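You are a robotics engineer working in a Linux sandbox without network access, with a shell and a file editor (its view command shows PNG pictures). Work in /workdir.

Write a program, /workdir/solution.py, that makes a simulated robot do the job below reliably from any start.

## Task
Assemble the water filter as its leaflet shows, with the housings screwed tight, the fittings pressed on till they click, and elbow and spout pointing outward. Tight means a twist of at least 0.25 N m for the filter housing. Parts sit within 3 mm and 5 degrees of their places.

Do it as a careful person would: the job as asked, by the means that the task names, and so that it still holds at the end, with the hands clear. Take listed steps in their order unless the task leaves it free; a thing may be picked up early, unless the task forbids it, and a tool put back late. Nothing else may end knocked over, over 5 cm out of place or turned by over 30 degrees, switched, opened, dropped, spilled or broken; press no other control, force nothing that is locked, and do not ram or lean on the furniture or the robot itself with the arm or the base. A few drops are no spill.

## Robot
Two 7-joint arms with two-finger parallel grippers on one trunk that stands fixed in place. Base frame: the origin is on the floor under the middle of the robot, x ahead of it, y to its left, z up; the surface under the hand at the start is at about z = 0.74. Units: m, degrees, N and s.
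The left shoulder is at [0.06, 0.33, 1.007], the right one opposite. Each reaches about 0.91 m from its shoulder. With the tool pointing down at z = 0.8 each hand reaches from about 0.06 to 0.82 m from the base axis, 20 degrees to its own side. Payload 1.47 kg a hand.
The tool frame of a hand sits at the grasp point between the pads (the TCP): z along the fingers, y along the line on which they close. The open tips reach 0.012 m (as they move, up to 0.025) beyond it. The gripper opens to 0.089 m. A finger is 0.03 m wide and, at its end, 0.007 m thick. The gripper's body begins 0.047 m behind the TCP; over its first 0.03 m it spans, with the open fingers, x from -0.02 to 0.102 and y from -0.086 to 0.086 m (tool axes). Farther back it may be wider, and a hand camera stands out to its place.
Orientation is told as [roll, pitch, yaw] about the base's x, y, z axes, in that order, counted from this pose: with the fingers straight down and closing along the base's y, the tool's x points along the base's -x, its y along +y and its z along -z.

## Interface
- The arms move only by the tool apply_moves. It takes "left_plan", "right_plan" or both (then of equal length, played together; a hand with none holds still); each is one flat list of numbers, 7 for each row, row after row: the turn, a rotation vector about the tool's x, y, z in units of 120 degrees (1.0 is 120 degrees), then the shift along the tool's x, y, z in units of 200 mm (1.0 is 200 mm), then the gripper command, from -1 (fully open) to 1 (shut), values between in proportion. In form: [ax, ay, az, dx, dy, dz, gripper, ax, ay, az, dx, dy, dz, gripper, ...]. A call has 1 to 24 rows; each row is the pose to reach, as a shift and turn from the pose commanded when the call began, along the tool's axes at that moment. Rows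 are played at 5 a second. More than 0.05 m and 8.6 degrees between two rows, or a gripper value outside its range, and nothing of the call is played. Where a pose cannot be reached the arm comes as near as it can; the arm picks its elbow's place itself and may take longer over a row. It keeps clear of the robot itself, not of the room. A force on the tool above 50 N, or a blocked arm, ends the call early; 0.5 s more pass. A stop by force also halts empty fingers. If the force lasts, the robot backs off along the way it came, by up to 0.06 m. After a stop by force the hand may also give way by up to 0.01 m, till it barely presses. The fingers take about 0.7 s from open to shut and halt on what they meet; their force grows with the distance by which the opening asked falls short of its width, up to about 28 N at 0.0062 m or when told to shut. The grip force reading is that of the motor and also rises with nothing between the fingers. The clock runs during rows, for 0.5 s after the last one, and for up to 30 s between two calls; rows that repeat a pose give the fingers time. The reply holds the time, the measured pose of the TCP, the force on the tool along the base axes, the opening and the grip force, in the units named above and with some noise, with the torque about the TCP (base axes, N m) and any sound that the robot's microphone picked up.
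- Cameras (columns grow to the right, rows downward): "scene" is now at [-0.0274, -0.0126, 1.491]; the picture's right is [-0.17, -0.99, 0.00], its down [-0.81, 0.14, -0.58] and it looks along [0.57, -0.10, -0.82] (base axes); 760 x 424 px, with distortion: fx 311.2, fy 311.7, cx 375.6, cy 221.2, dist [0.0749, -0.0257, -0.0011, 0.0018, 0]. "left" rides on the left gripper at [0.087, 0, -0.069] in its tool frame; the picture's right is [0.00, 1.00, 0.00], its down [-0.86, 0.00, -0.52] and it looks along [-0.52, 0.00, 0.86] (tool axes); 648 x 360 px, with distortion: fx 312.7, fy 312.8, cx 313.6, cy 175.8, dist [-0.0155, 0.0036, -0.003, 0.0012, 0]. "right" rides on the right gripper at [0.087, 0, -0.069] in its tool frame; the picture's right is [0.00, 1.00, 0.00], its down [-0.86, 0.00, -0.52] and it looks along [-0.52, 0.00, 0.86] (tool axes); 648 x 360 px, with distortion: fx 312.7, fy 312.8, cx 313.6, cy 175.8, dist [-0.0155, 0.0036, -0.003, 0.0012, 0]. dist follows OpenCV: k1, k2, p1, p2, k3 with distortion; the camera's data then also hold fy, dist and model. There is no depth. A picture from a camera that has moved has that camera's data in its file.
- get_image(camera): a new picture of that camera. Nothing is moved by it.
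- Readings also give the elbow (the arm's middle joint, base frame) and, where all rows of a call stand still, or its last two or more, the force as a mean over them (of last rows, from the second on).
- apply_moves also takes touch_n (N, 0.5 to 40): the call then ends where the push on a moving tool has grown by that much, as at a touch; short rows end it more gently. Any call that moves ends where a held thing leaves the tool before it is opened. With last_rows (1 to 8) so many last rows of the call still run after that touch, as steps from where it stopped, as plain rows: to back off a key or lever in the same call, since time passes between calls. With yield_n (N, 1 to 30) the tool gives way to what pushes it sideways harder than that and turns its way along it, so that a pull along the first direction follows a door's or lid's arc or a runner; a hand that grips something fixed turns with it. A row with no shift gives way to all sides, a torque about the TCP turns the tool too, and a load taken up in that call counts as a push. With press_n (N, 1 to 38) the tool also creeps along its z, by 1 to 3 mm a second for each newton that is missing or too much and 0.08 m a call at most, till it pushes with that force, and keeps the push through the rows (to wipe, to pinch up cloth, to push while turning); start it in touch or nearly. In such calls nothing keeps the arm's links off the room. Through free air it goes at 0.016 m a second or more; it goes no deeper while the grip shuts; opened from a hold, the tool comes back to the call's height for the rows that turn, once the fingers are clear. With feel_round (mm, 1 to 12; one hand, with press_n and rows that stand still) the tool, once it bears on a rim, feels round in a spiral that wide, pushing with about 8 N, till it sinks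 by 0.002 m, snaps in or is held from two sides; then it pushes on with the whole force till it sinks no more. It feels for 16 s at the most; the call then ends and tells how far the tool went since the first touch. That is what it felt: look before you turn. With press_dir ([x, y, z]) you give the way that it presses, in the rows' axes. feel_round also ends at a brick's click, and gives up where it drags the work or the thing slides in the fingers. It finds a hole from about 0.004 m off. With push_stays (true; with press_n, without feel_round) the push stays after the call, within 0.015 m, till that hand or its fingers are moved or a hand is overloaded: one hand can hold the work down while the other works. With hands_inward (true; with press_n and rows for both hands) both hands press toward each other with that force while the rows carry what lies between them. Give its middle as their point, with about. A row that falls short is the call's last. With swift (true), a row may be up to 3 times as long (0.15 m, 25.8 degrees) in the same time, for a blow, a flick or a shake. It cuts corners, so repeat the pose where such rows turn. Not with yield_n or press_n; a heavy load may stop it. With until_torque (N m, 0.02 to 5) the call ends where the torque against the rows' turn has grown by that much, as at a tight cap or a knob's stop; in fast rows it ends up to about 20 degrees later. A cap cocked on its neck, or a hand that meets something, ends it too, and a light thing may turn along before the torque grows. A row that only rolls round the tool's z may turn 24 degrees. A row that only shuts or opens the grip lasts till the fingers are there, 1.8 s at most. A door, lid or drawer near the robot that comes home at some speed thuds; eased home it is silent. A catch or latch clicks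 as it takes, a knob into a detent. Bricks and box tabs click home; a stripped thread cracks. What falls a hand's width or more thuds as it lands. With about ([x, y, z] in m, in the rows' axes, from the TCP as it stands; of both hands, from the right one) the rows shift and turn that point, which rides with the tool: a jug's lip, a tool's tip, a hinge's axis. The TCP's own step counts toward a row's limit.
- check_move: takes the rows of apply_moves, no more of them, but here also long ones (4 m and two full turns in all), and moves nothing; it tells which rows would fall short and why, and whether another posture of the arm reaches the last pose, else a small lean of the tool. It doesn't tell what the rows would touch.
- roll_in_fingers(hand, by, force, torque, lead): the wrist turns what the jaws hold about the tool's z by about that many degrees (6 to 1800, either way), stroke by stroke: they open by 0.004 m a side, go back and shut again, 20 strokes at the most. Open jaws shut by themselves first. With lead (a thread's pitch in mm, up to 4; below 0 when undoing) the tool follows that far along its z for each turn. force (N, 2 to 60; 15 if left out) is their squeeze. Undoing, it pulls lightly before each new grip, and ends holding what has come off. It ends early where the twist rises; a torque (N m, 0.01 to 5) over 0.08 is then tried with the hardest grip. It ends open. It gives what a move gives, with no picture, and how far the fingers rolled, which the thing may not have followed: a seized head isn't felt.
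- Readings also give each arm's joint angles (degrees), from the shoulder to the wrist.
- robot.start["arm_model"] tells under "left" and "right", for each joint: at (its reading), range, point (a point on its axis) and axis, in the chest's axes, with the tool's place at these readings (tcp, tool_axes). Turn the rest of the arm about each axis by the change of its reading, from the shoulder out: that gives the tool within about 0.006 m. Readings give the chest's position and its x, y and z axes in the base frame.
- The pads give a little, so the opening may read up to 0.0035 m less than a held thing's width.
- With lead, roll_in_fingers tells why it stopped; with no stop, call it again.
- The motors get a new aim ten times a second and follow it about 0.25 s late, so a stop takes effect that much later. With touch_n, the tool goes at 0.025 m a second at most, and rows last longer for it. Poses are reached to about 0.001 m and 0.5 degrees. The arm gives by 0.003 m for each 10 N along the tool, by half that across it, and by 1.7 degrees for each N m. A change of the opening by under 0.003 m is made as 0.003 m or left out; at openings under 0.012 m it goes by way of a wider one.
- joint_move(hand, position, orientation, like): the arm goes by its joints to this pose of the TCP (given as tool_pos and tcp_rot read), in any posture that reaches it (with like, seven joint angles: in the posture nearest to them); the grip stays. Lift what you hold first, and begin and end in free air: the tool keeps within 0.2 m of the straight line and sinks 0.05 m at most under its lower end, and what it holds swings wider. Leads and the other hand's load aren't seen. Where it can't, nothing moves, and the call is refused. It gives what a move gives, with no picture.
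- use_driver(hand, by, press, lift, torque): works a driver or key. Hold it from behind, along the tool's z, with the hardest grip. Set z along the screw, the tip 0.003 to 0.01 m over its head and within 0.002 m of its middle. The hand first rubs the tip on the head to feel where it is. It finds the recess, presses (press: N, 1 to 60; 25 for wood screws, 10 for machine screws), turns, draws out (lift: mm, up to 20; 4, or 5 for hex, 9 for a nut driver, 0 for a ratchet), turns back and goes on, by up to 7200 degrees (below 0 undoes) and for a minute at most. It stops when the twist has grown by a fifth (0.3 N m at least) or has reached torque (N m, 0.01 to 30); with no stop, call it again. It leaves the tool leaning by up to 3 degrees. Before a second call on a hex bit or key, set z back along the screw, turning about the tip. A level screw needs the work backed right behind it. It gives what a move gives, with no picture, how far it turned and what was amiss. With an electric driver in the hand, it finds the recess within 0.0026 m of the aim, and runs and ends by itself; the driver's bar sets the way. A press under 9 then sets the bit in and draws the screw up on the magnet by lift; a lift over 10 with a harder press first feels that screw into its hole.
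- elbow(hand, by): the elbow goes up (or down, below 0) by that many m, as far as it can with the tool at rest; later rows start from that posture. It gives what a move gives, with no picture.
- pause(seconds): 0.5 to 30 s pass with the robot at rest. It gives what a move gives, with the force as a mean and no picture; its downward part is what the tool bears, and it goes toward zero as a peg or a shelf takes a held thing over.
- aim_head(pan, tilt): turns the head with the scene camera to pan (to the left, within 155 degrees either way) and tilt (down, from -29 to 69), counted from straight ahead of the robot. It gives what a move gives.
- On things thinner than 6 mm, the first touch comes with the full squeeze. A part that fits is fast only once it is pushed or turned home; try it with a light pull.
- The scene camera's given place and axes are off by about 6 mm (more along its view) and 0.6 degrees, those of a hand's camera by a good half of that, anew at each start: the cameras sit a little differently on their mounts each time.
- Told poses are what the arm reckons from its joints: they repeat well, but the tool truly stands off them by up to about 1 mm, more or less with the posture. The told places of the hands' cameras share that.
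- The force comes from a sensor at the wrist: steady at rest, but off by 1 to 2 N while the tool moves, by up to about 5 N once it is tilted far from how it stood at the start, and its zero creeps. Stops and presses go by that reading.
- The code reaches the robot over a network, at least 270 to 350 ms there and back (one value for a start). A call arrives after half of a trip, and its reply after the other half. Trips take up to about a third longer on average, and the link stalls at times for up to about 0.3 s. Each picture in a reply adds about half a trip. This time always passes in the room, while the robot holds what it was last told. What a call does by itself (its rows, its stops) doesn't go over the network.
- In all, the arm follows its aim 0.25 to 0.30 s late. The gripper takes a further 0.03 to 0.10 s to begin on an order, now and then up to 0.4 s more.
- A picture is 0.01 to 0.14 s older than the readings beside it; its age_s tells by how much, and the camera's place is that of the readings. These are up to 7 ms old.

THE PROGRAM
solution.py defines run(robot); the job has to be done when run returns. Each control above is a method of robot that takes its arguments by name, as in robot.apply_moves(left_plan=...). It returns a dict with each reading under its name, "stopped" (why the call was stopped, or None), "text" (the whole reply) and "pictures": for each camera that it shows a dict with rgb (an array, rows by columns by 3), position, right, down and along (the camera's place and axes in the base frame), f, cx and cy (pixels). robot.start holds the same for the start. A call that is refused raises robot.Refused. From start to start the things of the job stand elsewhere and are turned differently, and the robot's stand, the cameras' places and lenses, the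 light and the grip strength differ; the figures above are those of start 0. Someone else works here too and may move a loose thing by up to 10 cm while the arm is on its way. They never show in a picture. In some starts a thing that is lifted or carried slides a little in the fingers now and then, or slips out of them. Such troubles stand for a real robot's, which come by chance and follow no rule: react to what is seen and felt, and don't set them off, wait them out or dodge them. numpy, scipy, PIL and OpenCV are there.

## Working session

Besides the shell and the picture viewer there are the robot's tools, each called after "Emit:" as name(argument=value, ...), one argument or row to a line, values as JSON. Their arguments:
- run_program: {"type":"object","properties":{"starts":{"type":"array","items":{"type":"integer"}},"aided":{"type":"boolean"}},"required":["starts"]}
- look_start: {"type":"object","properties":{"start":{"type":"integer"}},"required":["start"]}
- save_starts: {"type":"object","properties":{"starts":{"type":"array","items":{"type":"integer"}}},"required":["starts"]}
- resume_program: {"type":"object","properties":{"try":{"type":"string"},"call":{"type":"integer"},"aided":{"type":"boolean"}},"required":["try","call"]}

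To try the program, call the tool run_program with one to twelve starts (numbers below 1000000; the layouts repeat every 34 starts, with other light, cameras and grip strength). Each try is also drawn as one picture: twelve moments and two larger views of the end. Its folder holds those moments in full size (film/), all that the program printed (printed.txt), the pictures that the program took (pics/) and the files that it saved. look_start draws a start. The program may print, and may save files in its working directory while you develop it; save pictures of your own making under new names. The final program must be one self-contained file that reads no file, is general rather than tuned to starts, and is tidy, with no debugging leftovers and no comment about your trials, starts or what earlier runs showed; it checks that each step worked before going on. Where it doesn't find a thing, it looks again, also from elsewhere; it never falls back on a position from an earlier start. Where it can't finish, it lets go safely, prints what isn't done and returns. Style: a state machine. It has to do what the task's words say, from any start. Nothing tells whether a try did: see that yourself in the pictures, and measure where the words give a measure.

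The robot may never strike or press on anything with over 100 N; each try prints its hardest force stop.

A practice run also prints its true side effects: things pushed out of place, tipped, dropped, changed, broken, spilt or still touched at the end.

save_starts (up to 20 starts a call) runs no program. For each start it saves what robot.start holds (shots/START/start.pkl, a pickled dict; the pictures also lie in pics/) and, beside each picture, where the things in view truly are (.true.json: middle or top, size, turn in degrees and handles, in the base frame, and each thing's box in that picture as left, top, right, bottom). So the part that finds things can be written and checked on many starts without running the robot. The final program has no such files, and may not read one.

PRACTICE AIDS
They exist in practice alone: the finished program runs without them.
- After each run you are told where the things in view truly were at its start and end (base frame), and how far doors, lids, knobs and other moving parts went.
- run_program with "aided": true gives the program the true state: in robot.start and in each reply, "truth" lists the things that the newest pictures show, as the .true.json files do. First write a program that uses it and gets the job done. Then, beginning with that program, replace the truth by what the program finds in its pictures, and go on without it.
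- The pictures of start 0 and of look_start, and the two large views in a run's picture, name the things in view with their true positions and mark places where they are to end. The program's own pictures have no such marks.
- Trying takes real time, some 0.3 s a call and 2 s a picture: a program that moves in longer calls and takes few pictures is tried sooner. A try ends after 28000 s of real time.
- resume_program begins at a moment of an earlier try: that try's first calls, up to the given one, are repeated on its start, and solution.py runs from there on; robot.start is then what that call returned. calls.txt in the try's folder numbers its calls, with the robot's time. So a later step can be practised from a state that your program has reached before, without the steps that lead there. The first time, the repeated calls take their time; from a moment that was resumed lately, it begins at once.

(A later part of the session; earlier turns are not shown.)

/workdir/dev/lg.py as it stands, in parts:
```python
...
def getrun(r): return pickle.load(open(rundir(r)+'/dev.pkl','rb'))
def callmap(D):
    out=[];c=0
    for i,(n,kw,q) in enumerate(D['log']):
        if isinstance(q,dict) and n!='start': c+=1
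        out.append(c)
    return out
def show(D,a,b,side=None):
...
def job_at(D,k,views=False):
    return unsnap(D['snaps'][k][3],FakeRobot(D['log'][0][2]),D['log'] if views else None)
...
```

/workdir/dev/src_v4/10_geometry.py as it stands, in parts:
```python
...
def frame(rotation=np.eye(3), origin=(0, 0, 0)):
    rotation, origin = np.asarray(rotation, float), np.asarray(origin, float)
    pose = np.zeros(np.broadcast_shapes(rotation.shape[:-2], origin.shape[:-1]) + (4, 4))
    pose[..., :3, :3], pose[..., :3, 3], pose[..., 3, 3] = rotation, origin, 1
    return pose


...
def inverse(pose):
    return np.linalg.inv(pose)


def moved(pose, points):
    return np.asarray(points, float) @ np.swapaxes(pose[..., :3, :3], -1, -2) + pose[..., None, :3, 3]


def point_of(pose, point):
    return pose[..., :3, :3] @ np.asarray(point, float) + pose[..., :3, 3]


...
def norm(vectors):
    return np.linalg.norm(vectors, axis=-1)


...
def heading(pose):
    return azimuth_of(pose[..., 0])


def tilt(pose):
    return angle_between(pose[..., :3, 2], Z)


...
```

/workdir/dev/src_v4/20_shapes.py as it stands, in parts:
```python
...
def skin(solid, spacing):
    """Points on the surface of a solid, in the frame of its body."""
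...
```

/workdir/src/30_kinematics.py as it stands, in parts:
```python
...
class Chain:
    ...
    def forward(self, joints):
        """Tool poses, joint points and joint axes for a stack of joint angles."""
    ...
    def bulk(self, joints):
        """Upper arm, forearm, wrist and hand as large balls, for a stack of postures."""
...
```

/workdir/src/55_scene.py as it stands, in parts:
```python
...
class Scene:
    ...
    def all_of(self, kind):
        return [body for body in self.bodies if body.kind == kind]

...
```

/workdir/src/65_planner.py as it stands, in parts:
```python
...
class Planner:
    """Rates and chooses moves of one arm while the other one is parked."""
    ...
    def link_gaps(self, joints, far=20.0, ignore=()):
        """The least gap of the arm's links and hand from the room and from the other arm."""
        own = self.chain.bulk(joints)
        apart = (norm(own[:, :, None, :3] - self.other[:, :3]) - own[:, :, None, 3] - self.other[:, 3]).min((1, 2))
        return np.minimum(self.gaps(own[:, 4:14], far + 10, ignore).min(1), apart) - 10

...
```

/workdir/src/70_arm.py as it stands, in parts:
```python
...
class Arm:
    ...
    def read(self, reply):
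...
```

```bash
cd /workdir && cat > /tmp/a.py <<'EOF'
exec(open('/workdir/dev/lg.py').read())
D=getrun('025_start83'); show(D,193,208)
job=job_at(D,53)
for b in job.scene.bodies: print(b.kind,b.centre,'%.0f %.0f'%(tilt(b.pose),heading(b.pose)))
cm=callmap(D)
for i,(n,kw,q) in enumerate(D['log']):
    if 194<=cm[i]<=207 and n!='get_image' and isinstance(q,dict): print(cm[i],q['right_joint angles'],q['right_wrist_torque'],q['right_elbow'])
print(job.task.plan.pick.joints, job.task.plan.pick.tool)
EOF
python /tmp/a.py
```

```text
193 apply 366s r 5r d[  0.   0. -60.] g-0.06  [ 529.5 -207.2  893.5] [ -0.1   0.  149. ] F [ 0.2  0.6 -0.2] w47.3 gf0 
194 pause 368s r   [ 529.6 -207.3  893.2] [ -0.1   0.  149. ] F [ 0.3  0.6 -0.2] w47.3 gf0 
195 image log 195
196 apply 371s r 1r d[-0.  0.  0.] g0.20  [ 529.6 -207.2  893.3] [  0.   0. 149.] F [ 0.4  0.7 -0.2] w37.6 gf16 
197 apply 373s r 4r d[-46.3 -33.8 -27.3] g0.20 {'touch_n': 10} [ 527.  -199.9  896.2] [  0.2  -0.6 149.8] F [ 0.7  2.6 -0.6] w37.6 gf17 , as far along as the tool got
198 pause 375s r   [ 527.8 -200.8  896.4] [  0.   -0.5 150.3] F [ 0.2  1.  -1. ] w37.6 gf17 
199 apply 376s r 1r d[4.8 4.7 3.1] g0.20  [ 529.9 -205.1  894.7] [ -0.6  -0.2 148.8] F [0.9 4.5 1. ] w37.6 gf16 
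200 apply 378s r 7r d[-91.1 -59.3 -21.7] g0.20 {'touch_n': 10} [ 525.2 -195.   895.2] [  0.4  -0.6 151.4] F [ 0.5  1.8 -1. ] w37.6 gf17 , as far along as the tool got
201 pause 381s r   [ 525.3 -195.1  895.1] [  0.3  -0.6 151.3] F [ 0.2  0.4 -0.5] w37.6 gf17 
202 apply 382s r 1r d[8.8 6.6 0.3] g0.20  [ 529.3 -201.9  895.1] [ -1.   -0.5 148.9] F [-0.7  4.7  0.2] w37.6 gf16 
203 apply 384s r 6r d[-88.4 -48.5 -18.8] g0.20 {'touch_n': 10} [ 522.6 -191.4  898. ] [ -0.9  -0.6 148.7] F [ 0.8  2.1 -0.7] w37.6 gf17 , as far along as the tool got
204 pause 387s r   [ 523.5 -192.   898. ] [ -0.9  -0.6 148.6] F [ 0.3  0.8 -1. ] w37.6 gf16 
205 apply 388s r 1r d[10.1  5.5  2.7] g0.20  [ 527.7 -196.7  896.4] [ -1.5  -1.  149.1] F [-4.4  7.4  1.9] w37.6 gf16 
206 apply 390s r 24r d[-85.4 -50.7 -18.3] g0.20 {'touch_n': 10} [ 521.4 -187.3  900.9] [ -1.1  -0.8 161.5] F [ 0.  -1.3  2.8] w32.4 gf1 , as far along as the tool got
207 pause 393s r   [ 521.6 -187.4  899.3] [ -1.1  -0.8 161.5] F [0.2 0.7 0.9] w35.5 gf0 
208 apply 394s r 3r d[8.8 6.9 2.6] g0.20  [ 527.9 -195.1  898.3] [ -1.6  -1.  148.9] F [-1.   1.9  4.7] w36.0 gf2 
base [ 499.2 -119.7  771. ] 0 -91
leaflet [792.8 -42.4 875.6] 0 2
spout board [ 508.6 -403.3  757. ] 0 1
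ring board [500.2 208.  751. ] 0 -2
ring [532.5 -33.3 778.7] 0 -91
ring [ 529.8 -207.3  778.7] 0 -91
ring [ 531.2 -120.3  778.7] 0 -91
plug [465.4 195.9 761. ] 39 134
plug [610.6 267.9 763. ] 0 -22
plug [336.7 166.7 753.3] 2 138
resin [ 529.8 -207.3  826. ] 0 -91
sediment [532.5 -33.3 826. ] 0 -91
carbon [ 531.2 -120.3  826. ] 0 -91
spout [ 499.5 -443.9  836.2] 0 90
housing [ 368.4 -241.7  768.1] 89 -42
housing [ 587.7 -428.2  775. ] 89 117
housing [ 537.3 -544.4  772.3] 95 -113
knob [ 330.9 -404.1  751.9] 0 -23
gauge [ 529.  -353.7  765.2] 0 91
elbow [ 328.6 -117.8  749. ] 85 49
194 [13.2, 7.8, 1.5, 120.2, -0.2, 51.9, 45.8] [-0.09, 0.02, 0.01] [0.149, -0.3078, 1.2899]
196 [13.2, 7.8, 1.5, 120.2, -0.2, 52.0, 45.8] [-0.1, 0.04, 0.0] [0.149, -0.3078, 1.2899]
197 [13.6, 7.9, 1.9, 119.5, 0.0, 53.2, 45.7] [0.1, -0.06, 0.01] [0.1489, -0.3071, 1.2901]
198 [13.4, 7.8, 1.9, 119.6, 0.1, 53.0, 45.0] [0.0, 0.0, 0.01] [0.1489, -0.3071, 1.2901]
199 [13.1, 7.7, 1.6, 120.3, 0.5, 51.7, 45.6] [0.24, -0.1, 0.01] [0.148, -0.3079, 1.2901]
200 [13.9, 8.0, 2.3, 119.5, -0.2, 53.2, 44.9] [0.12, -0.01, 0.01] [0.1491, -0.3061, 1.2898]
201 [13.9, 8.0, 2.3, 119.6, -0.2, 53.2, 44.9] [-0.04, 0.02, 0.01] [0.1491, -0.3061, 1.2898]
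202 [13.1, 7.6, 1.8, 120.2, 1.0, 51.9, 45.4] [0.21, -0.07, 0.0] [0.148, -0.3079, 1.2899]
203 [13.9, 6.8, 2.4, 120.8, 1.0, 52.1, 47.0] [0.08, -0.02, 0.0] [0.1438, -0.3069, 1.2919]
204 [13.9, 7.0, 2.4, 120.4, 1.0, 52.3, 47.0] [-0.05, 0.02, 0.01] [0.1449, -0.3071, 1.2909]
205 [13.1, 7.5, 2.1, 120.1, 1.9, 52.0, 45.0] [0.25, 0.07, -0.06] [0.148, -0.3079, 1.2909]
206 [13.3, 6.9, 3.4, 120.1, 1.2, 53.0, 34.6] [-0.07, 0.0, 0.01] [0.144, -0.3069, 1.292]
207 [13.3, 6.9, 3.5, 120.3, 1.2, 52.7, 34.5] [-0.09, 0.0, 0.01] [0.144, -0.3069, 1.292]
[55.9 32.6  0.  91.9 12.1 63.1 50.9] [[  1.   -0.   -0.2 335.9]
 [ -0.   -1.    0.  166.7]
 [ -0.2   0.   -1.  785.9]
 [  0.    0.    0.    1. ]]
```

```bash
cd /workdir && grep -nE "closed to|'grasp': the held|'reach': the held" runs/02[0-9]_start*/trace.txt | cut -c1-150; cat > /tmp/a.py <<'EOF'
exec(open('/workdir/dev/lg.py').read())
import re
for f in sorted(glob.glob('/workdir/runs/02[3-9]_start*/trace.txt')):
    L=open(f).read().split('\n')
    for i,l in enumerate(L):
        if re.search("closed to|'grasp': the held|'reach': the held",l):
            r=f.split('/')[-2]; print('#####',r); print('\n'.join(x[:170] for x in L[i-6:i+1] if not x.startswith('     route')))
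            c=[int(re.search(r'call (\d+)',x)[1]) for x in L[i-6:i+3] if re.search(r's call (\d+)',x)]
            D=getrun(r); show(D,c[-3] if len(c)>2 else c[0],c[-2]); del D
EOF
python /tmp/a.py | cut -c1-200
```

```text
runs/023_start70/trace.txt:205:While in 'grasp': the held thing left the tool
runs/023_start70/trace.txt:216:While in 'grasp': the held thing left the tool
runs/023_start70/trace.txt:227:While in 'grasp': the held thing left the tool
runs/023_start79/trace.txt:205:While in 'grasp': the held thing left the tool
runs/025_start80/trace.txt:147:While in 'grasp': the fingers closed to 0 mm on the plug
runs/025_start83/trace.txt:207:While in 'grasp': the fingers closed to 0 mm on the plug
runs/025_start87/trace.txt:142:While in 'reach': the held thing left the tool
runs/025_start88/trace.txt:135:While in 'grasp': the fingers closed to 0 mm on the plug
##### 023_start70
   547 s call 293 snap 79 decide 
== left plug step 6 cost 2.0 lean 0/0 w16 at [693.8 440.4 755. ] tilt 0
   547 s call 293 snap 80 reach 
     confirm plug True sup 0.77 match 0.98 [-0.5  0.6  0. ] [ 0.   0.  -0.3] truth-est [ 1.7 -1.  -0. ] tilt 0/0
   552 s call 297 snap 81 grasp 
     ! 301 apply_moves {'touch_n': 20} ['stopped in row 12 (left hand): the held thing left the tool']
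While in 'grasp': the held thing left the tool
297 image log 297
298 apply 554s l 1r d[-0.6 -0.6  0.2] g0.20  [693.8 441.2 844.1] [ -0.1  -0.3 173.8] F [ 0.  -0.1 -0.6] w35.6 gf0 
299 apply 558s l 16r d[-0.1  0.4 59.7] g0.20 {'touch_n': 5} [692.8 440.7 784.5] [  0.4   0.1 173.8] F [ 0.1 -0.3 -0.4] w35.6 gf0 
300 apply 560s l 1r d[-0. -0. -0.] g1.00  [692.8 440.7 784.6] [  0.4   0.1 173.8] F [ 0.1 -0.2 -0.3] w16.0 gf28 
301 apply 562s l 13r d[  0.1   0.3 -45. ] g1.00 {'touch_n': 20} [692.6 440.5 826.6] [  0.4   0.1 173.8] F [ 0.   0.  -0.5] w0.0 gf22 d pose is now the measured one
##### 023_start70
   577 s call 312 snap 85 decide 
== left plug step 6 cost 2.0 lean 0/0 w16 at [693.1 439.5 755. ] tilt 0
   577 s call 312 snap 86 reach 
     confirm plug True sup 0.74 match 0.98 [0.3 0.4 0. ] [ 0.   0.  -0.3] truth-est [ 0.7 -0.9 -0. ] tilt 0/0
   584 s call 316 snap 87 grasp 
     ! 320 apply_moves {'touch_n': 20} ['stopped in row 7 (left hand): the held thing left the tool']
While in 'grasp': the held thing left the tool
316 image log 316
317 apply 586s l 1r d[-0.6  0.1  0.2] g0.20  [692.9 440.4 844.2] [ 0.3  0.3 58.7] F [ 0.  -0.2 -0.4] w36.0 gf0 
318 apply 590s l 16r d[-0.1 -1.  59.8] g0.20 {'touch_n': 5} [693.7 440.1 784.5] [-0.2  0.  58.2] F [ 0.1 -0.2 -0.2] w36.0 gf0 
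319 apply 591s l 1r d[ 0. -0.  0.] g1.00  [693.9 439.7 784.5] [ 0.1 -0.4 58.2] F [ 0.  -0.2 -0.2] w15.6 gf28 
320 apply 593s l 13r d[ -0.3   0.1 -45. ] g1.00 {'touch_n': 20} [693.9 439.4 816. ] [ 0.  -0.4 58.2] F [ 0.1 -0.2 -0.5] w0.0 gf23 d pose is now the measured one
##### 023_start70
   611 s call 331 snap 91 decide 
== left plug step 6 cost 1.9 lean 0/0 w16 at [692.5 439.3 755. ] tilt 0
   611 s call 331 snap 92 reach 
     confirm plug True sup 0.72 match 0.99 [ 0.  -0.7  0. ] [ 0.   0.  -0.6] truth-est [1.5 0.4 0. ] tilt 0/0
   617 s call 335 snap 93 grasp 
     ! 339 apply_moves {'touch_n': 20} ['stopped in row 9 (left hand): the held thing left the tool']
While in 'grasp': the held thing left the tool
335 image log 335
336 apply 619s l 1r d[-0.5  0.2 -0.2] g0.20  [692.5 439.3 844.2] [  -0.1    0.  -110.7] F [ 0.2  0.2 -0.4] w36.0 gf0 
337 apply 623s l 16r d[-0.6  0.4 59.9] g0.20 {'touch_n': 5} [692.7 438.5 784.1] [  -0.1    0.  -110.7] F [ 0.2  0.2 -0.1] w36.0 gf0 
338 apply 624s l 1r d[ 0. -0.  0.] g1.00  [692.7 438.2 784.9] [   0.2    0.1 -110.3] F [ 0.  -0.1 -0.3] w16.0 gf27 
339 apply 627s l 13r d[  0.1   0.2 -45. ] g1.00 {'touch_n': 20} [692.6 437.8 822.4] [   0.2    0.1 -110.3] F [ 0.   0.  -0.2] w0.0 gf23 d pose is now the measured one
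##### 023_start79
   575 s call 290 snap 83 decide 
== left plug step 8 cost 2.4 lean 0/0 w16 at [609.7 271.1 755. ] tilt 0
   575 s call 290 snap 84 reach 
     confirm plug True sup 0.71 match 0.99 [ 0.1 -0.6  0. ] [-0.  -0.  -0.2] truth-est [-0.8 -0.6 -0. ] tilt 0/0
   580 s call 294 snap 85 grasp 
     ! 298 apply_moves {'touch_n': 20} ['stopped in row 11 (left hand): the held thing left the tool']
While in 'grasp': the held thing left the tool
294 image log 296
295 apply 582s l 1r d[-0.2 -0.8 -0.2] g0.20  [604.6 274.9 844.1] [ -0.4   0.2 -43.3] F [0.3 0.1 0. ] w35.6 gf0 
296 apply 586s l 16r d[-1.   0.8 59.7] g0.20 {'touch_n': 5} [606.1 274.8 785.2] [ -0.2  -0.2 -43.3] F [0.2 0.1 0. ] w35.6 gf0 
297 apply 588s l 1r d[0. 0. 0.] g1.00  [606.1 274.2 785.6] [  0.3   0.  -43.3] F [0.  0.  0.2] w15.9 gf28 
298 apply 591s l 13r d[  0.    0.2 -45. ] g1.00 {'touch_n': 20} [606.1 274.3 826.3] [  0.3  -0.1 -43.3] F [-0.4  0.4 -0.3] w0.0 gf23 d pose is now the measured one
##### 025_start80
     confirm sediment True sup 0.76 match 0.16 [ 0.5 -0.2  0.3] [-1.6 -1.1  0. ] truth-est [-1.5 -0.8 -0.3] tilt 0/2
   446 s call 222 snap 56 decide 
== right plug step 8 cost 4.5 lean 15/15 w16 at [437.  -29.6 755. ] tilt 0
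   446 s call 222 snap 57 reach 
     confirm plug True sup 0.71 match 0.97 [-0.3 -0.4  0. ] [ 0.  0. -0.] truth-est [ 0.3  0.  -0. ] tilt 0/0
   460 s call 228 snap 58 grasp 
While in 'grasp': the fingers closed to 0 mm on the plug
228 image log 228
229 apply 462s r 1r d[-0.1  0.6 -0.5] g0.20  [424.6 -19.4 846.3] [ -0.2  14.7 138.2] F [-0.6 -0.4  0.3] w34.8 gf0 
230 apply 466s r 16r d[ 0.2  0.1 60.7] g0.20 {'touch_n': 5} [436.8 -29.8 787.2] [  0.2  15.1 138.9] F [-0.5 -0.1  0.3] w34.8 gf0 
231 apply 467s r 1r d[0. 0. 0.] g1.00  [436.8 -29.6 787.4] [  0.2  15.1 138.9] F [-0.5 -0.1  0.3] w0.0 gf22 
232 apply 469s r 1r d[ 0. -0. -0.] g0.20  [436.8 -29.6 787.3] [  0.2  15.1 138.9] F [-0.5 -0.1  0.2] w35.9 gf0 
##### 025_start83
     confirm plug True sup 0.85 match 0.56 [ 0.5 -0.4  0. ] [-0.1 -0.4  0. ] truth-est [-0.8  0.9 -0. ] tilt 0/0
   500 s call 270 snap 87 decide 
== left plug step 7 cost 2.0 lean 0/0 w16 at [605.4 149.2 763. ] tilt 0
   500 s call 270 snap 88 reach 
     confirm plug True sup 0.62 match 0.98 [-0.1  0.1  0. ] [-0.  0. -0.] truth-est [ 0.6 -0.2  0. ] tilt 0/0
   512 s call 275 snap 89 grasp 
While in 'grasp': the fingers closed to 0 mm on the plug
275 image log 275
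276 apply 514s l 1r d[-0.6 -0.   0.8] g0.20  [604.5 148.8 851.1] [   0.2    0.3 -138.2] F [ 0.3  0.3 -0.2] w35.5 gf0 
277 apply 518s l 16r d[ 0.6  0.1 58.8] g0.20 {'touch_n': 5} [605.7 148.7 792.3] [   0.1   -0.4 -137.7] F [ 0.   0.4 -0.3] w35.5 gf0 
278 apply 520s l 1r d[0. 0. 0.] g1.00  [605.6 148.7 792.2] [   0.1   -0.4 -137.7] F [ 0.   0.4 -0.1] w0.0 gf22 
279 apply 521s l 1r d[ 0. -0.  0.] g0.20  [605.6 148.7 792.2] [   0.1   -0.4 -137.7] F [-0.1  0.4 -0.1] w36.0 gf0 
##### 025_start87
   383 s call 202 snap 54 recover 
   386 s call 204 snap 55 decide 
== left plug step 7 cost 3.9 lean 15/15 w16 at [451.4  35.7 755. ] tilt 0
   386 s call 204 snap 56 reach 
     ! 205 apply_moves {'touch_n': 10} ['stopped in row 1 (left hand): the held thing left the tool']
While in 'reach': the held thing left the tool
204 apply 386s l 1r d[ 7.7 -8.6  4.1] g0.20  [673.4 116.7 895.5] [ 0.4  0.1 48.2] F [-5.4  5.4  3.3] w36.0 gf26 
205 apply 388s l 8r d[ 29.9  33.4 -14.7] g0.20 {'touch_n': 10} [671.  111.6 896. ] [-0.9  0.1 47.6] F [ 0.4  0.1 -0.4] w36.5 gf2 d pose is now the measured one
##### 025_start88
   384 s call 193 snap 51 decide 
== left plug step 7 cost 2.2 lean 0/0 w16 at [535.3  88.  755. ] tilt 0
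   384 s call 193 snap 52 reach 
     confirm plug True sup 0.79 match 0.98 [0.5 0.4 0. ] [-0.  0. -0.] truth-est [ 0.2 -1.4 -0. ] tilt 0/0
   392 s call 198 snap 53 grasp 
While in 'grasp': the fingers closed to 0 mm on the plug
198 image log 198
199 apply 394s l 1r d[-0.9 -0.6  0.2] g0.20  [536.   88.1 844.6] [-0.1  0.  62.5] F [ 0.6 -0.3  0.6] w35.5 gf0 
200 apply 398s l 16r d[-0.2  0.5 60.2] g0.20 {'touch_n': 5} [535.9  89.4 783.5] [ 0.3  0.2 62.5] F [-0.1 -0.4  0.6] w35.5 gf0 
201 apply 400s l 1r d[-0.  0.  0.] g1.00  [536.   89.4 783.8] [ 0.3  0.2 62.5] F [ 0.3 -0.4  0.6] w0.0 gf23 
202 apply 401s l 1r d[-0.  0.  0.] g0.20  [536.   89.4 783.8] [ 0.3  0.2 62.5] F [-0.1 -0.2  0.7] w36.0 gf0 
```

```bash
cd /workdir && cat > /tmp/a.py <<'EOF'
exec(open('/workdir/dev/lg.py').read())
D=getrun('025_start83'); show(D,440,456)
cm=callmap(D)
k=[i for i,s in enumerate(D['snaps']) if s[0]=='release' and 445<s[1]<452][0]
job=job_at(D,k); print(job.scene.table)
arm=job.arm; P=Planner(job.scene,arm)
for i,(n,kw,q) in enumerate(D['log']):
    if 447<=cm[i]<=454 and n!='get_image' and isinstance(q,dict):
        j=np.array(q['right_joint angles'])[None]; B=arm.chain.bulk(j)[0]
        print(cm[i],j,'link gap',P.link_gaps(j),'ymin',(B[:,1]-B[:,3]).round(0), 'zmin',(B[:,2]-B[:,3])[9:].round(0))
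        print('   ',[l for l in q['text'].split('\n') if 'leant' in l])
EOF
python /tmp/a.py | cut -c1-260; grep -l "leant" runs/02[0-9]*/trace.txt; grep -h "leant" runs/02[3-9]*/trace.txt | cut -c1-150
```

```text
440 joint 858s r   [ 496.6 -236.8 1093.3] [-28.2   2.1 -79.4] F [ 0.1  0.9 -0.8] w55.6 gf28 
441 joint 860s r   [ 604.8 -446.2  831.6] [  0.1  45.2 -89.7] F [-0.3  0.2 -2. ] w55.6 gf28 
442 pause 861s r   [ 605.  -446.7  831.5] [  0.2  45.2 -89.7] F [-0.2  0.2 -1.4] w55.6 gf28 
443 image log 443
444 apply 864s r 2r d[-7.6 -0.4  0.9] g1.00  [ 604.7 -451.4  825.7] [ -0.4  50.3 -90.6] F [ 0.   0.2 -1.4] w55.6 gf28 
445 pause 866s r   [ 604.7 -451.4  825.6] [ -0.4  50.3 -90.6] F [-0.1  0.1 -1.3] w55.6 gf27 
446 image log 446
447 apply 867s r 1r d[-0.4 -0.1  0.2] g1.00  [ 604.7 -451.3  825.3] [  0.3  50.2 -89.5] F [ 0.   0.2 -1.3] w55.6 gf28 
448 pause 869s r   [ 604.6 -451.2  825.2] [  0.3  50.2 -89.5] F [ 0.   0.3 -1.2] w55.6 gf28 
449 apply 872s r 14r d[-38.3  -0.2  31.5] g1.00 {'touch_n': 4} [ 603.8 -450.3  787.9] [  0.5  50.8 -89.8] F [-0.2  0.1 -1.3] w55.6 gf27 , as far along as the tool got
450 apply 873s r 1r d[-0. -0. -0.] g-0.46  [ 604.6 -450.4  788.1] [ -0.3  50.8 -90.5] F [-0.3  0.2 -0.4] w65.3 gf0 
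451 apply 875s r 4r d[  0.  -0. -60.] g-0.46  [ 604.3 -485.5  823.3] [ -0.5  51.5 -89.8] F [-0.1  0.3 -0.6] w65.3 gf0 d pose is now the measured one
452 pause 877s r   [ 604.7 -485.5  823. ] [ -0.6  51.5 -89.8] F [-0.1  0.3 -0.6] w65.3 gf0 
453 apply 878s r 1r d[ -4.7  -0.3 -10.8] g-0.46  [ 603.7 -484.9  824.1] [ -1.1  51.8 -90.3] F [-0.2  0.4 -0.6] w65.3 gf0 
454 apply 885s r 1r d[ 0. -0.  0.] g-0.71  [ 604.3 -485.4  823.3] [ -0.8  51.6 -90.1] F [-0.3  0.6 -0.7] w76.0 gf0 
455 apply 891s r 24r d[ 19.1 -26.5  35.6] g-0.71 {'touch_n': 10} [ 577.5 -458.7  818.6] [ -35.    19.6 -130.5] F [ 0.5 -1.1  2.3] w78.0 gf1 
456 apply 896s r 24r d[  4.4 -25.7  13. ] g-0.71 {'touch_n': 10} [ 557.9 -436.4  824.1] [ -26.4  -16.9 -154.4] F [0.2 1.4 1.7] w77.2 gf0 
[[ 305. -710.]
 [1095.  530.]]
447 [[ -29.6   45.7    0.5   82.2   42.    84.4 -136.3]] link gap [1.3] ymin [-428. -459. -489. -519. -534. -555. -576. -588. -607. -625. -643. -662. -681. -699. -671. -607. -542.] zmin [1028.  998.  969.  946.  925.  847.  806.  766.]
    []
448 [[ -29.6   45.7    0.5   82.2   42.1   84.4 -136.4]] link gap [1.3] ymin [-428. -459. -489. -519. -534. -555. -576. -588. -607. -625. -643. -662. -681. -699. -671. -606. -542.] zmin [1028.  998.  969.  946.  925.  847.  807.  766.]
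    []
449 [[ -29.9   49.4    1.1   82.3   42.7   81.4 -138.6]] link gap [1.] ymin [-430. -462. -493. -525. -540. -561. -581. -592. -609. -627. -644. -661. -681. -699. -671. -606. -541.] zmin [996. 964. 932. 908. 886. 809. 769. 729.]
    []
450 [[ -29.9   49.7    1.    81.7   42.5   81.9 -138. ]] link gap [-0.1] ymin [-430. -462. -494. -526. -540. -561. -582. -593. -610. -628. -645. -662. -682. -700. -672. -607. -542.] zmin [996. 964. 932. 908. 886. 809. 769. 729.]
    []
451 [[ -33.1   50.9    0.9   73.8   40.3   89.7 -135.9]] link gap [-36.9] ymin [-433. -469. -504. -540. -557. -580. -603. -618. -639. -659. -680. -701. -720. -737. -708. -643. -577.] zmin [1018.  991.  964.  940.  919.  843.  803.  764.]
    ['the right wrist leant on something, up to 24 N']
452 [[ -33.1   51.     0.9   73.6   40.3   89.8 -135.9]] link gap [-37.1] ymin [-433. -469. -504. -540. -557. -580. -603. -618. -639. -660. -681. -702. -720. -737. -709. -643. -578.] zmin [1018.  991.  964.  940.  919.  843.  804.  764.]
    ['the right wrist leant on something, up to 11 N']
453 [[ -33.3   51.1    1.1   73.4   40.2   90.2 -135.5]] link gap [-37.6] ymin [-434. -469. -505. -540. -558. -581. -604. -619. -640. -661. -682. -702. -721. -738. -709. -643. -578.] zmin [1018.  991.  964.  941.  919.  843.  804.  765.]
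    ['the right wrist leant on something, up to 29 N']
454 [[ -33.2   51.     1.1   73.6   40.1   89.8 -135.7]] link gap [-36.7] ymin [-434. -469. -504. -540. -557. -580. -603. -618. -639. -660. -680. -701. -720. -737. -708. -643. -577.] zmin [1018.  991.  964.  941.  919.  843.  804.  764.]
    ['the right wrist leant on something, up to 30 N']
runs/023_start73/trace.txt
runs/025_start80/trace.txt
runs/025_start83/trace.txt
     ! 479 apply_moves {'touch_n': 4} ['the right forearm leant on something, up to 56 N', 'stopped in row 14 (right hand): the arm was blocked (forea
     ! 480 pause {'seconds': 1.5} ['the right forearm leant on something, up to 12 N']
     ! 481 apply_moves {} ['the right forearm leant on something, up to 10 N']
     ! 348 apply_moves {'touch_n': 4} ['the right forearm leant on something, up to 8 N']
     ! 349 apply_moves {'touch_n': 4} ['the right forearm leant on something, up to 24 N', 'stopped in row 3 (right hand): the force on the tool chang
     ! 350 apply_moves {} ['the right forearm leant on something, up to 6 N']
     ! 351 apply_moves {} ['the right forearm leant on something, up to 27 N']
     ! 352 pause {'seconds': 0.5} ['the right forearm leant on something, up to 27 N']
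     ! 354 apply_moves {} ['the right forearm leant on something, up to 27 N']
     ! 355 apply_moves {'touch_n': 10} ['the right forearm leant on something, up to 26 N']
     ! 452 apply_moves {'touch_n': 5} ['the right forearm leant on something, up to 26 N']
     ! 453 apply_moves {'touch_n': 5} ['the right forearm leant on something, up to 28 N']
     ! 454 pause {'seconds': 0.5} ['the right forearm leant on something, up to 28 N']
     ! 456 pause {'seconds': 1.5} ['the right forearm leant on something, up to 27 N']
     ! 457 apply_moves {} ['the right forearm leant on something, up to 27 N']
     ! 451 apply_moves {} ['the right wrist leant on something, up to 24 N', 'stopped in row 4 (right hand): the arm was blocked']
     ! 452 pause {'seconds': 1.5} ['the right wrist leant on something, up to 11 N']
     ! 453 apply_moves {} ['the right wrist leant on something, up to 29 N']
     ! 454 apply_moves {} ['the right wrist leant on something, up to 30 N']
     ! 455 apply_moves {'touch_n': 10} ['the right wrist leant on something, up to 22 N']
```

```bash
cd /workdir && grep -nE "^==|leant|While" runs/025_start80/trace.txt | cut -c1-190 | sed -n 10,45p; cat > /tmp/a.py <<'EOF'
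exec(open('/workdir/dev/lg.py').read())
D=getrun('025_start80'); show(D,346,356); show(D,450,458)
cm=callmap(D)
for c0,c1 in ((347,352),(451,455)):
  k=[i for i,s in enumerate(D['snaps']) if s[1]<=c0][-1]
  job=job_at(D,k); print(job.scene.table, [(b.kind,b.centre,round(heading(b.pose))) for b in job.scene.bodies if b.kind in('leaflet','base','spout')])
  arm=job.arm; P=Planner(job.scene,arm)
  for i,(n,kw,q) in enumerate(D['log']):
    if c0<=cm[i]<=c1 and n!='get_image' and isinstance(q,dict):
        j=np.array(q['right_joint angles'])[None]; B=arm.chain.bulk(j)[0]
        print(cm[i],j,'link gap',P.link_gaps(j),q['right_elbow'], q['left_joint angles'])
  print(B[:14].round(0).tolist())
EOF
python /tmp/a.py | cut -c1-420
```

```text
153:While in 'reach': things near the plug are not where they were
159:== right plug step 8 cost 4.7 lean 15/30 w16 at [431.6 -92.8 754.3] tilt 42
177:== left plug step 7 cost 2.8 lean 0/0 w16 at [601.6 304.9 765. ] tilt 0
198:== left plug step 6 cost 2.2 lean 0/0 w16 at [605.8 374.9 765. ] tilt 0
219:== right housing step 11 cost 7.4 lean 14/75 w52 at [ 649.2 -185.4  775.6] tilt 89
232:     ! 348 apply_moves {'touch_n': 4} ['the right forearm leant on something, up to 8 N']
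233:     ! 349 apply_moves {'touch_n': 4} ['the right forearm leant on something, up to 24 N', 'stopped in row 3 (right hand): the force on the tool changed by as much as was asked']
235:     ! 350 apply_moves {} ['the right forearm leant on something, up to 6 N']
236:     ! 351 apply_moves {} ['the right forearm leant on something, up to 27 N']
238:     ! 352 pause {'seconds': 0.5} ['the right forearm leant on something, up to 27 N']
243:     ! 354 apply_moves {} ['the right forearm leant on something, up to 27 N']
245:     ! 355 apply_moves {'touch_n': 10} ['the right forearm leant on something, up to 26 N']
282:== right housing ASIDE [ 520.  -475.1  740. ] tilt 0 cost 8.7 lean 19/75 w52 at [ 551.9 -318.5  775. ] tilt 87
286:While in 'reach': things near the housing are not where they were
290:== right housing step 10 cost 10.4 lean 19/75 w52 at [ 684.9 -444.1  772.7] tilt 94
301:     ! 452 apply_moves {'touch_n': 5} ['the right forearm leant on something, up to 26 N']
302:     ! 453 apply_moves {'touch_n': 5} ['the right forearm leant on something, up to 28 N']
303:     ! 454 pause {'seconds': 0.5} ['the right forearm leant on something, up to 28 N']
306:While in 'align': the housing has shifted in the fingers
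308:     ! 456 pause {'seconds': 1.5} ['the right forearm leant on something, up to 27 N']
309:     ! 457 apply_moves {} ['the right forearm leant on something, up to 27 N']
312:== right housing ASIDE [ 740.  -557.   767.8] tilt 90 cost 1.8 lean -/14 w52 at [638.7   0.1 881.4] tilt 1
324:== right housing step 10 cost 5.4 lean 30/60 w56 at [ 739.8 -495.   769.5] tilt 90
373:== right housing ASIDE [620.1 125.  740. ] tilt 0 cost 9.9 lean 20/75 w52 at [ 546.4 -314.5  774.5] tilt 89
388:== left housing step 9 cost 1.0 lean 0/0 w56 at [617.7 126.3 802. ] tilt 0
437:== right knob step 13 cost 2.0 lean 0/0 w28 at [ 454.6 -162.5  751.9] tilt 0
461:== right gauge step 12 cost 1.6 lean 0/0 w34 at [ 548.  -233.6  765.2] tilt 0
484:== left elbow ASIDE [560. 137. 740.] tilt 0 cost 9.6 lean 31/60 w44 at [525.3 144.1 749.2] tilt 91
500:== left elbow step 14 cost 2.6 lean 15/15 w44 at [560.3 124.  756. ] tilt 0
525:== right spout step 15 cost 2.3 lean 14/15 w12 at [ 619.2 -330.3  836.2] tilt 1
346 apply 683s r 1r d[-0.2 -0.6  0.5] g1.00  [722.3 -17.9 878.3] [  0.3  75.2 -90.5] F [ 1.3 -0.5 -0.6] w55.9 gf28 
347 pause 685s r   [722.3 -17.9 878.1] [  0.2  75.2 -90.5] F [ 1.3 -0.5 -0.5] w55.9 gf27 
348 apply 689s r 15r d[-22.3   0.4   6.2] g1.00 {'touch_n': 4} [723.5 -17.4 858.3] [  0.5  75.  -90.1] F [-0.5 -2.8 -0.2] w55.9 gf28 
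349 apply 690s r 6r d[-9.1 -0.8  2.2] g1.00 {'touch_n': 4} [723.2 -15.9 859.3] [ -0.2  75.4 -90.7] F [ 1.2 -0.3 -0.6] w55.9 gf27 , as far along as the tool got
350 apply 692s r 1r d[ 0. -0.  0.] g-0.46  [723.7 -16.9 858.4] [  0.3  75.4 -90.7] F [ 1.2 -0.4  0.2] w64.8 gf0 
351 apply 694s r 5r d[  0.   0. -60.] g-0.46  [723.7 -67.5 886.5] [  4.7  75.9 -85.8] F [ 1.2 -0.4  0.3] w64.8 gf0 
352 pause 695s r   [723.8 -67.4 886.6] [  4.7  75.9 -85.7] F [ 1.2 -0.5  0.2] w64.8 gf0 
353 image log 353
354 apply 697s r 1r d[ 0.  0. -0.] g-0.53  [724.  -67.6 886.3] [  4.6  75.9 -85.8] F [ 1.2 -0.3  0.4] w68.0 gf0 
355 apply 703s r 22r d[ 31.6 -15.3  -2.8] g-0.53 {'touch_n': 10} [707.7 -70.  903.5] [  -8.3   32.5 -103.5] F [ 1.  -0.7 -0.3] w68.0 gf0 
356 joint 705s r   [717.3 -68.3 952.3] [   0.    23.9 -105.2] F [ 0.6 -0.7  0. ] w68.0 gf0 
450 image log 451
451 apply 947s r 1r d[-2.2 -0.1  1.1] g1.00  [638.8 -11.5 966.5] [ -1.2  76.7 -76.1] F [ 1.1  0.8 -0.4] w55.9 gf28 
452 apply 952s r 24r d[-100.9    0.1   22.8] g1.00 {'touch_n': 5} [641.3  -9.6 875.4] [  4.9  76.4 -69.4] F [ 1.4  0.5 -0.3] w55.9 gf28 
453 apply 954s r 1r d[-1.6 -0.   0.4] g1.00 {'touch_n': 5} [641.6  -9.4 875.2] [  5.3  76.3 -69. ] F [ 1.3  0.5 -0.2] w55.9 gf28 
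454 pause 955s r   [641.6  -9.3 875.1] [  5.3  76.3 -69. ] F [ 1.3  0.5 -0.2] w55.9 gf28 
455 image log 456
456 pause 958s r   [641.6  -9.3 875. ] [  5.3  76.3 -69. ] F [ 1.4  0.5 -0.3] w55.9 gf28 
457 apply 961s r 7r d[ 90.6  -1.6 -24.8] g1.00  [637.9 -16.7 954.8] [ -4.5  75.5 -79.6] F [ 1.2  0.5 -0.4] w55.9 gf27 
458 apply 967s r 6r d[  0.7  -0.  -42.4] g1.00 {'touch_n': 10} [648.9 -55.8 966.2] [ -5.2  65.6 -77.6] F [ 1.4  0.6 -0.5] w55.9 gf27 
[[ 400. -615.]
 [1190.  625.]] [('base', array([635. , -36.9, 771. ]), -1), ('leaflet', array([885.2,   5.2, 875.6]), 2), ('spout', array([ 619.2, -330.3,  836.2]), 87)]
347 [[   4.    58.7    7.3   66.9   77.2   71.1 -122.6]] link gap [20.] [0.336, -0.3039, 1.115] [-12.0, -48.5, 0.6, 128.3, 0.5, 100.5, 98.5]
348 [[   4.1   61.3    7.5   65.2   77.    70.7 -123.6]] link gap [13.] [0.3411, -0.303, 1.1022] [-12.0, -48.5, 0.6, 128.3, 0.5, 100.5, 98.5]
349 [[   4.    61.5    7.8   65.    77.1   70.9 -123.5]] link gap [13.] [0.3411, -0.303, 1.1011] [-12.0, -48.5, 0.6, 128.3, 0.5, 100.5, 98.5]
350 [[   3.8   61.1    7.9   65.7   77.4   70.5 -124. ]] link gap [11.9] [0.341, -0.3039, 1.1031] [-12.0, -48.5, 0.6, 128.3, 0.5, 100.5, 98.5]
351 [[  -1.    57.6    7.3   68.    75.2   75.6 -124.4]] link gap [5.7] [0.335, -0.328, 1.1202] [-12.0, -48.5, 0.6, 128.3, 0.5, 100.5, 98.5]
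352 [[  -1.    57.6    7.3   67.9   75.2   75.7 -124.3]] link gap [6.2] [0.335, -0.328, 1.1202] [-12.0, -48.5, 0.6, 128.3, 0.5, 100.5, 98.5]
[[129.0, -330.0, 1035.0, 68.0], [198.0, -329.0, 1064.0, 68.0], [266.0, -329.0, 1092.0, 68.0], [335.0, -328.0, 1120.0, 68.0], [378.0, -326.0, 1121.0, 62.0], [421.0, -324.0, 1123.0, 62.0], [464.0, -322.0, 1124.0, 62.0], [503.0, -317.0, 1097.0, 56.0], [542.0, -312.0, 1069.0, 56.0], [581.0, -307.0, 1041.0, 56.0], [620.0, -302.0, 1014.0, 56.0], [659.0, -297.0, 986.0, 56.0], [690.0, -303.0, 966.0, 58.0], [722.0, -308.0, 94
[[ 400. -615.]
 [1190.  625.]] [('base', array([636.3, -33.9, 771. ]), 0), ('leaflet', array([885.2,   5.2, 875.6]), 2), ('spout', array([ 619.2, -330.3,  836.2]), 87)]
451 [[   5.9   46.4    3.    74.6   73.1   88.2 -121.1]] link gap [20.] [0.3069, -0.302, 1.1708] [-12.2, -48.5, 0.7, 128.3, 0.6, 100.5, 98.4]
452 [[   5.6   56.4    4.1   71.4   71.9   85.7 -128.8]] link gap [15.2] [0.331, -0.299, 1.126] [-12.2, -48.5, 0.7, 128.3, 0.6, 100.5, 98.4]
453 [[   5.7   56.4    4.1   71.3   71.9   85.6 -128.9]] link gap [16.2] [0.331, -0.299, 1.125] [-12.2, -48.5, 0.7, 128.3, 0.6, 100.5, 98.4]
454 [[   5.7   56.4    4.1   71.3   71.9   85.6 -128.9]] link gap [16.2] [0.331, -0.299, 1.125] [-12.2, -48.5, 0.7, 128.3, 0.6, 100.5, 98.4]
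[[128.0, -322.0, 1037.0, 68.0], [196.0, -315.0, 1066.0, 68.0], [263.0, -307.0, 1096.0, 68.0], [331.0, -299.0, 1126.0, 68.0], [374.0, -293.0, 1125.0, 62.0], [416.0, -287.0, 1125.0, 62.0], [459.0, -281.0, 1124.0, 62.0], [496.0, -274.0, 1095.0, 56.0], [533.0, -267.0, 1066.0, 56.0], [571.0, -260.0, 1037.0, 56.0], [608.0, -253.0, 1007.0, 56.0], [646.0, -246.0, 978.0, 56.0], [676.0, -244.0, 956.0, 58.0], [706.0, -241.0, 93
```

```bash
cd /workdir && cat > /tmp/a.py <<'EOF'
exec(open('/workdir/dev/lg.py').read())
for r,cs in (('025_start80',(348,349,351,354,452,453)),('023_start73',(479,480))):
  D=getrun(r); cm=callmap(D)
  k=[i for i,s in enumerate(D['snaps']) if s[1]<=cs[0]][-1]
  job=job_at(D,k); arm=job.arm; sp=job.scene.all_of('spout')[0]; S=moved(sp.pose,np.vstack([skin(s,3) for s in sp.solids]))
  for i,(n,kw,q) in enumerate(D['log']):
    if cm[i] in cs and n!='get_image' and isinstance(q,dict):
        j=np.array(q['right_joint angles'])[None]; T,P,A=arm.chain.forward(j)
        F=frame(np.transpose([np.cross(A[0,5],A[0,4]),A[0,5],A[0,4]]),P[0,5])
        L=moved(inverse(F),S); d=norm(L[:,:2]); o=np.argsort(d)[:1]
        print(r,cm[i],'closest to forearm axis in wrist frame (x, y=j6 axis, z=j5 axis)',L[o],d[o],'elbow',point_of(inverse(F),P[0,3]),'flange',point_of(inverse(F),point_of(T[0],(0,0,-247))))
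  del D
EOF
python /tmp/a.py | cut -c1-420; ls runs/025_start80/film | head -20
```

```text
025_start80 348 closest to forearm axis in wrist frame (x, y=j6 axis, z=j5 axis) [[-42.3 -71.2  -8. ]] [82.8] elbow [  17.4  -75.6 -342.5] flange [-25.2  -0.   71.6]
025_start80 349 closest to forearm axis in wrist frame (x, y=j6 axis, z=j5 axis) [[-43.2 -70.6  -8.9]] [82.8] elbow [  17.3  -75.6 -342.5] flange [-25.   -0.   71.7]
025_start80 351 closest to forearm axis in wrist frame (x, y=j6 axis, z=j5 axis) [[ -3.5 -75.3   6.1]] [75.4] elbow [  19.8  -75.  -342.5] flange [-19.   -0.   73.5]
025_start80 354 closest to forearm axis in wrist frame (x, y=j6 axis, z=j5 axis) [[ -3.4 -75.6   5.7]] [75.7] elbow [  19.8  -75.  -342.5] flange [-19.   -0.   73.5]
025_start80 452 closest to forearm axis in wrist frame (x, y=j6 axis, z=j5 axis) [[-30.4 -80.   14.3]] [85.6] elbow [  24.1  -73.7 -342.5] flange [-5.8 -0.  75.7]
025_start80 453 closest to forearm axis in wrist frame (x, y=j6 axis, z=j5 axis) [[-31.2 -80.9  14.3]] [86.7] elbow [  24.1  -73.7 -342.5] flange [-6.  -0.  75.7]
023_start73 479 closest to forearm axis in wrist frame (x, y=j6 axis, z=j5 axis) [[ 23.6 -76.3  21.6]] [79.8] elbow [  45.9  -62.4 -342.5] flange [13.4 -0.1 74.8]
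023_start73 480 closest to forearm axis in wrist frame (x, y=j6 axis, z=j5 axis) [[ 23.6 -76.3  21.6]] [79.8] elbow [  45.9  -62.4 -342.5] flange [13.4 -0.1 74.8]
00_0s.png
01_47s.png
02_124s.png
03_201s.png
04_311s.png
05_436s.png
06_679s.png
07_889s.png
08_1106s.png
09_1363s.png
10_1592s.png
11_1779s.png
```

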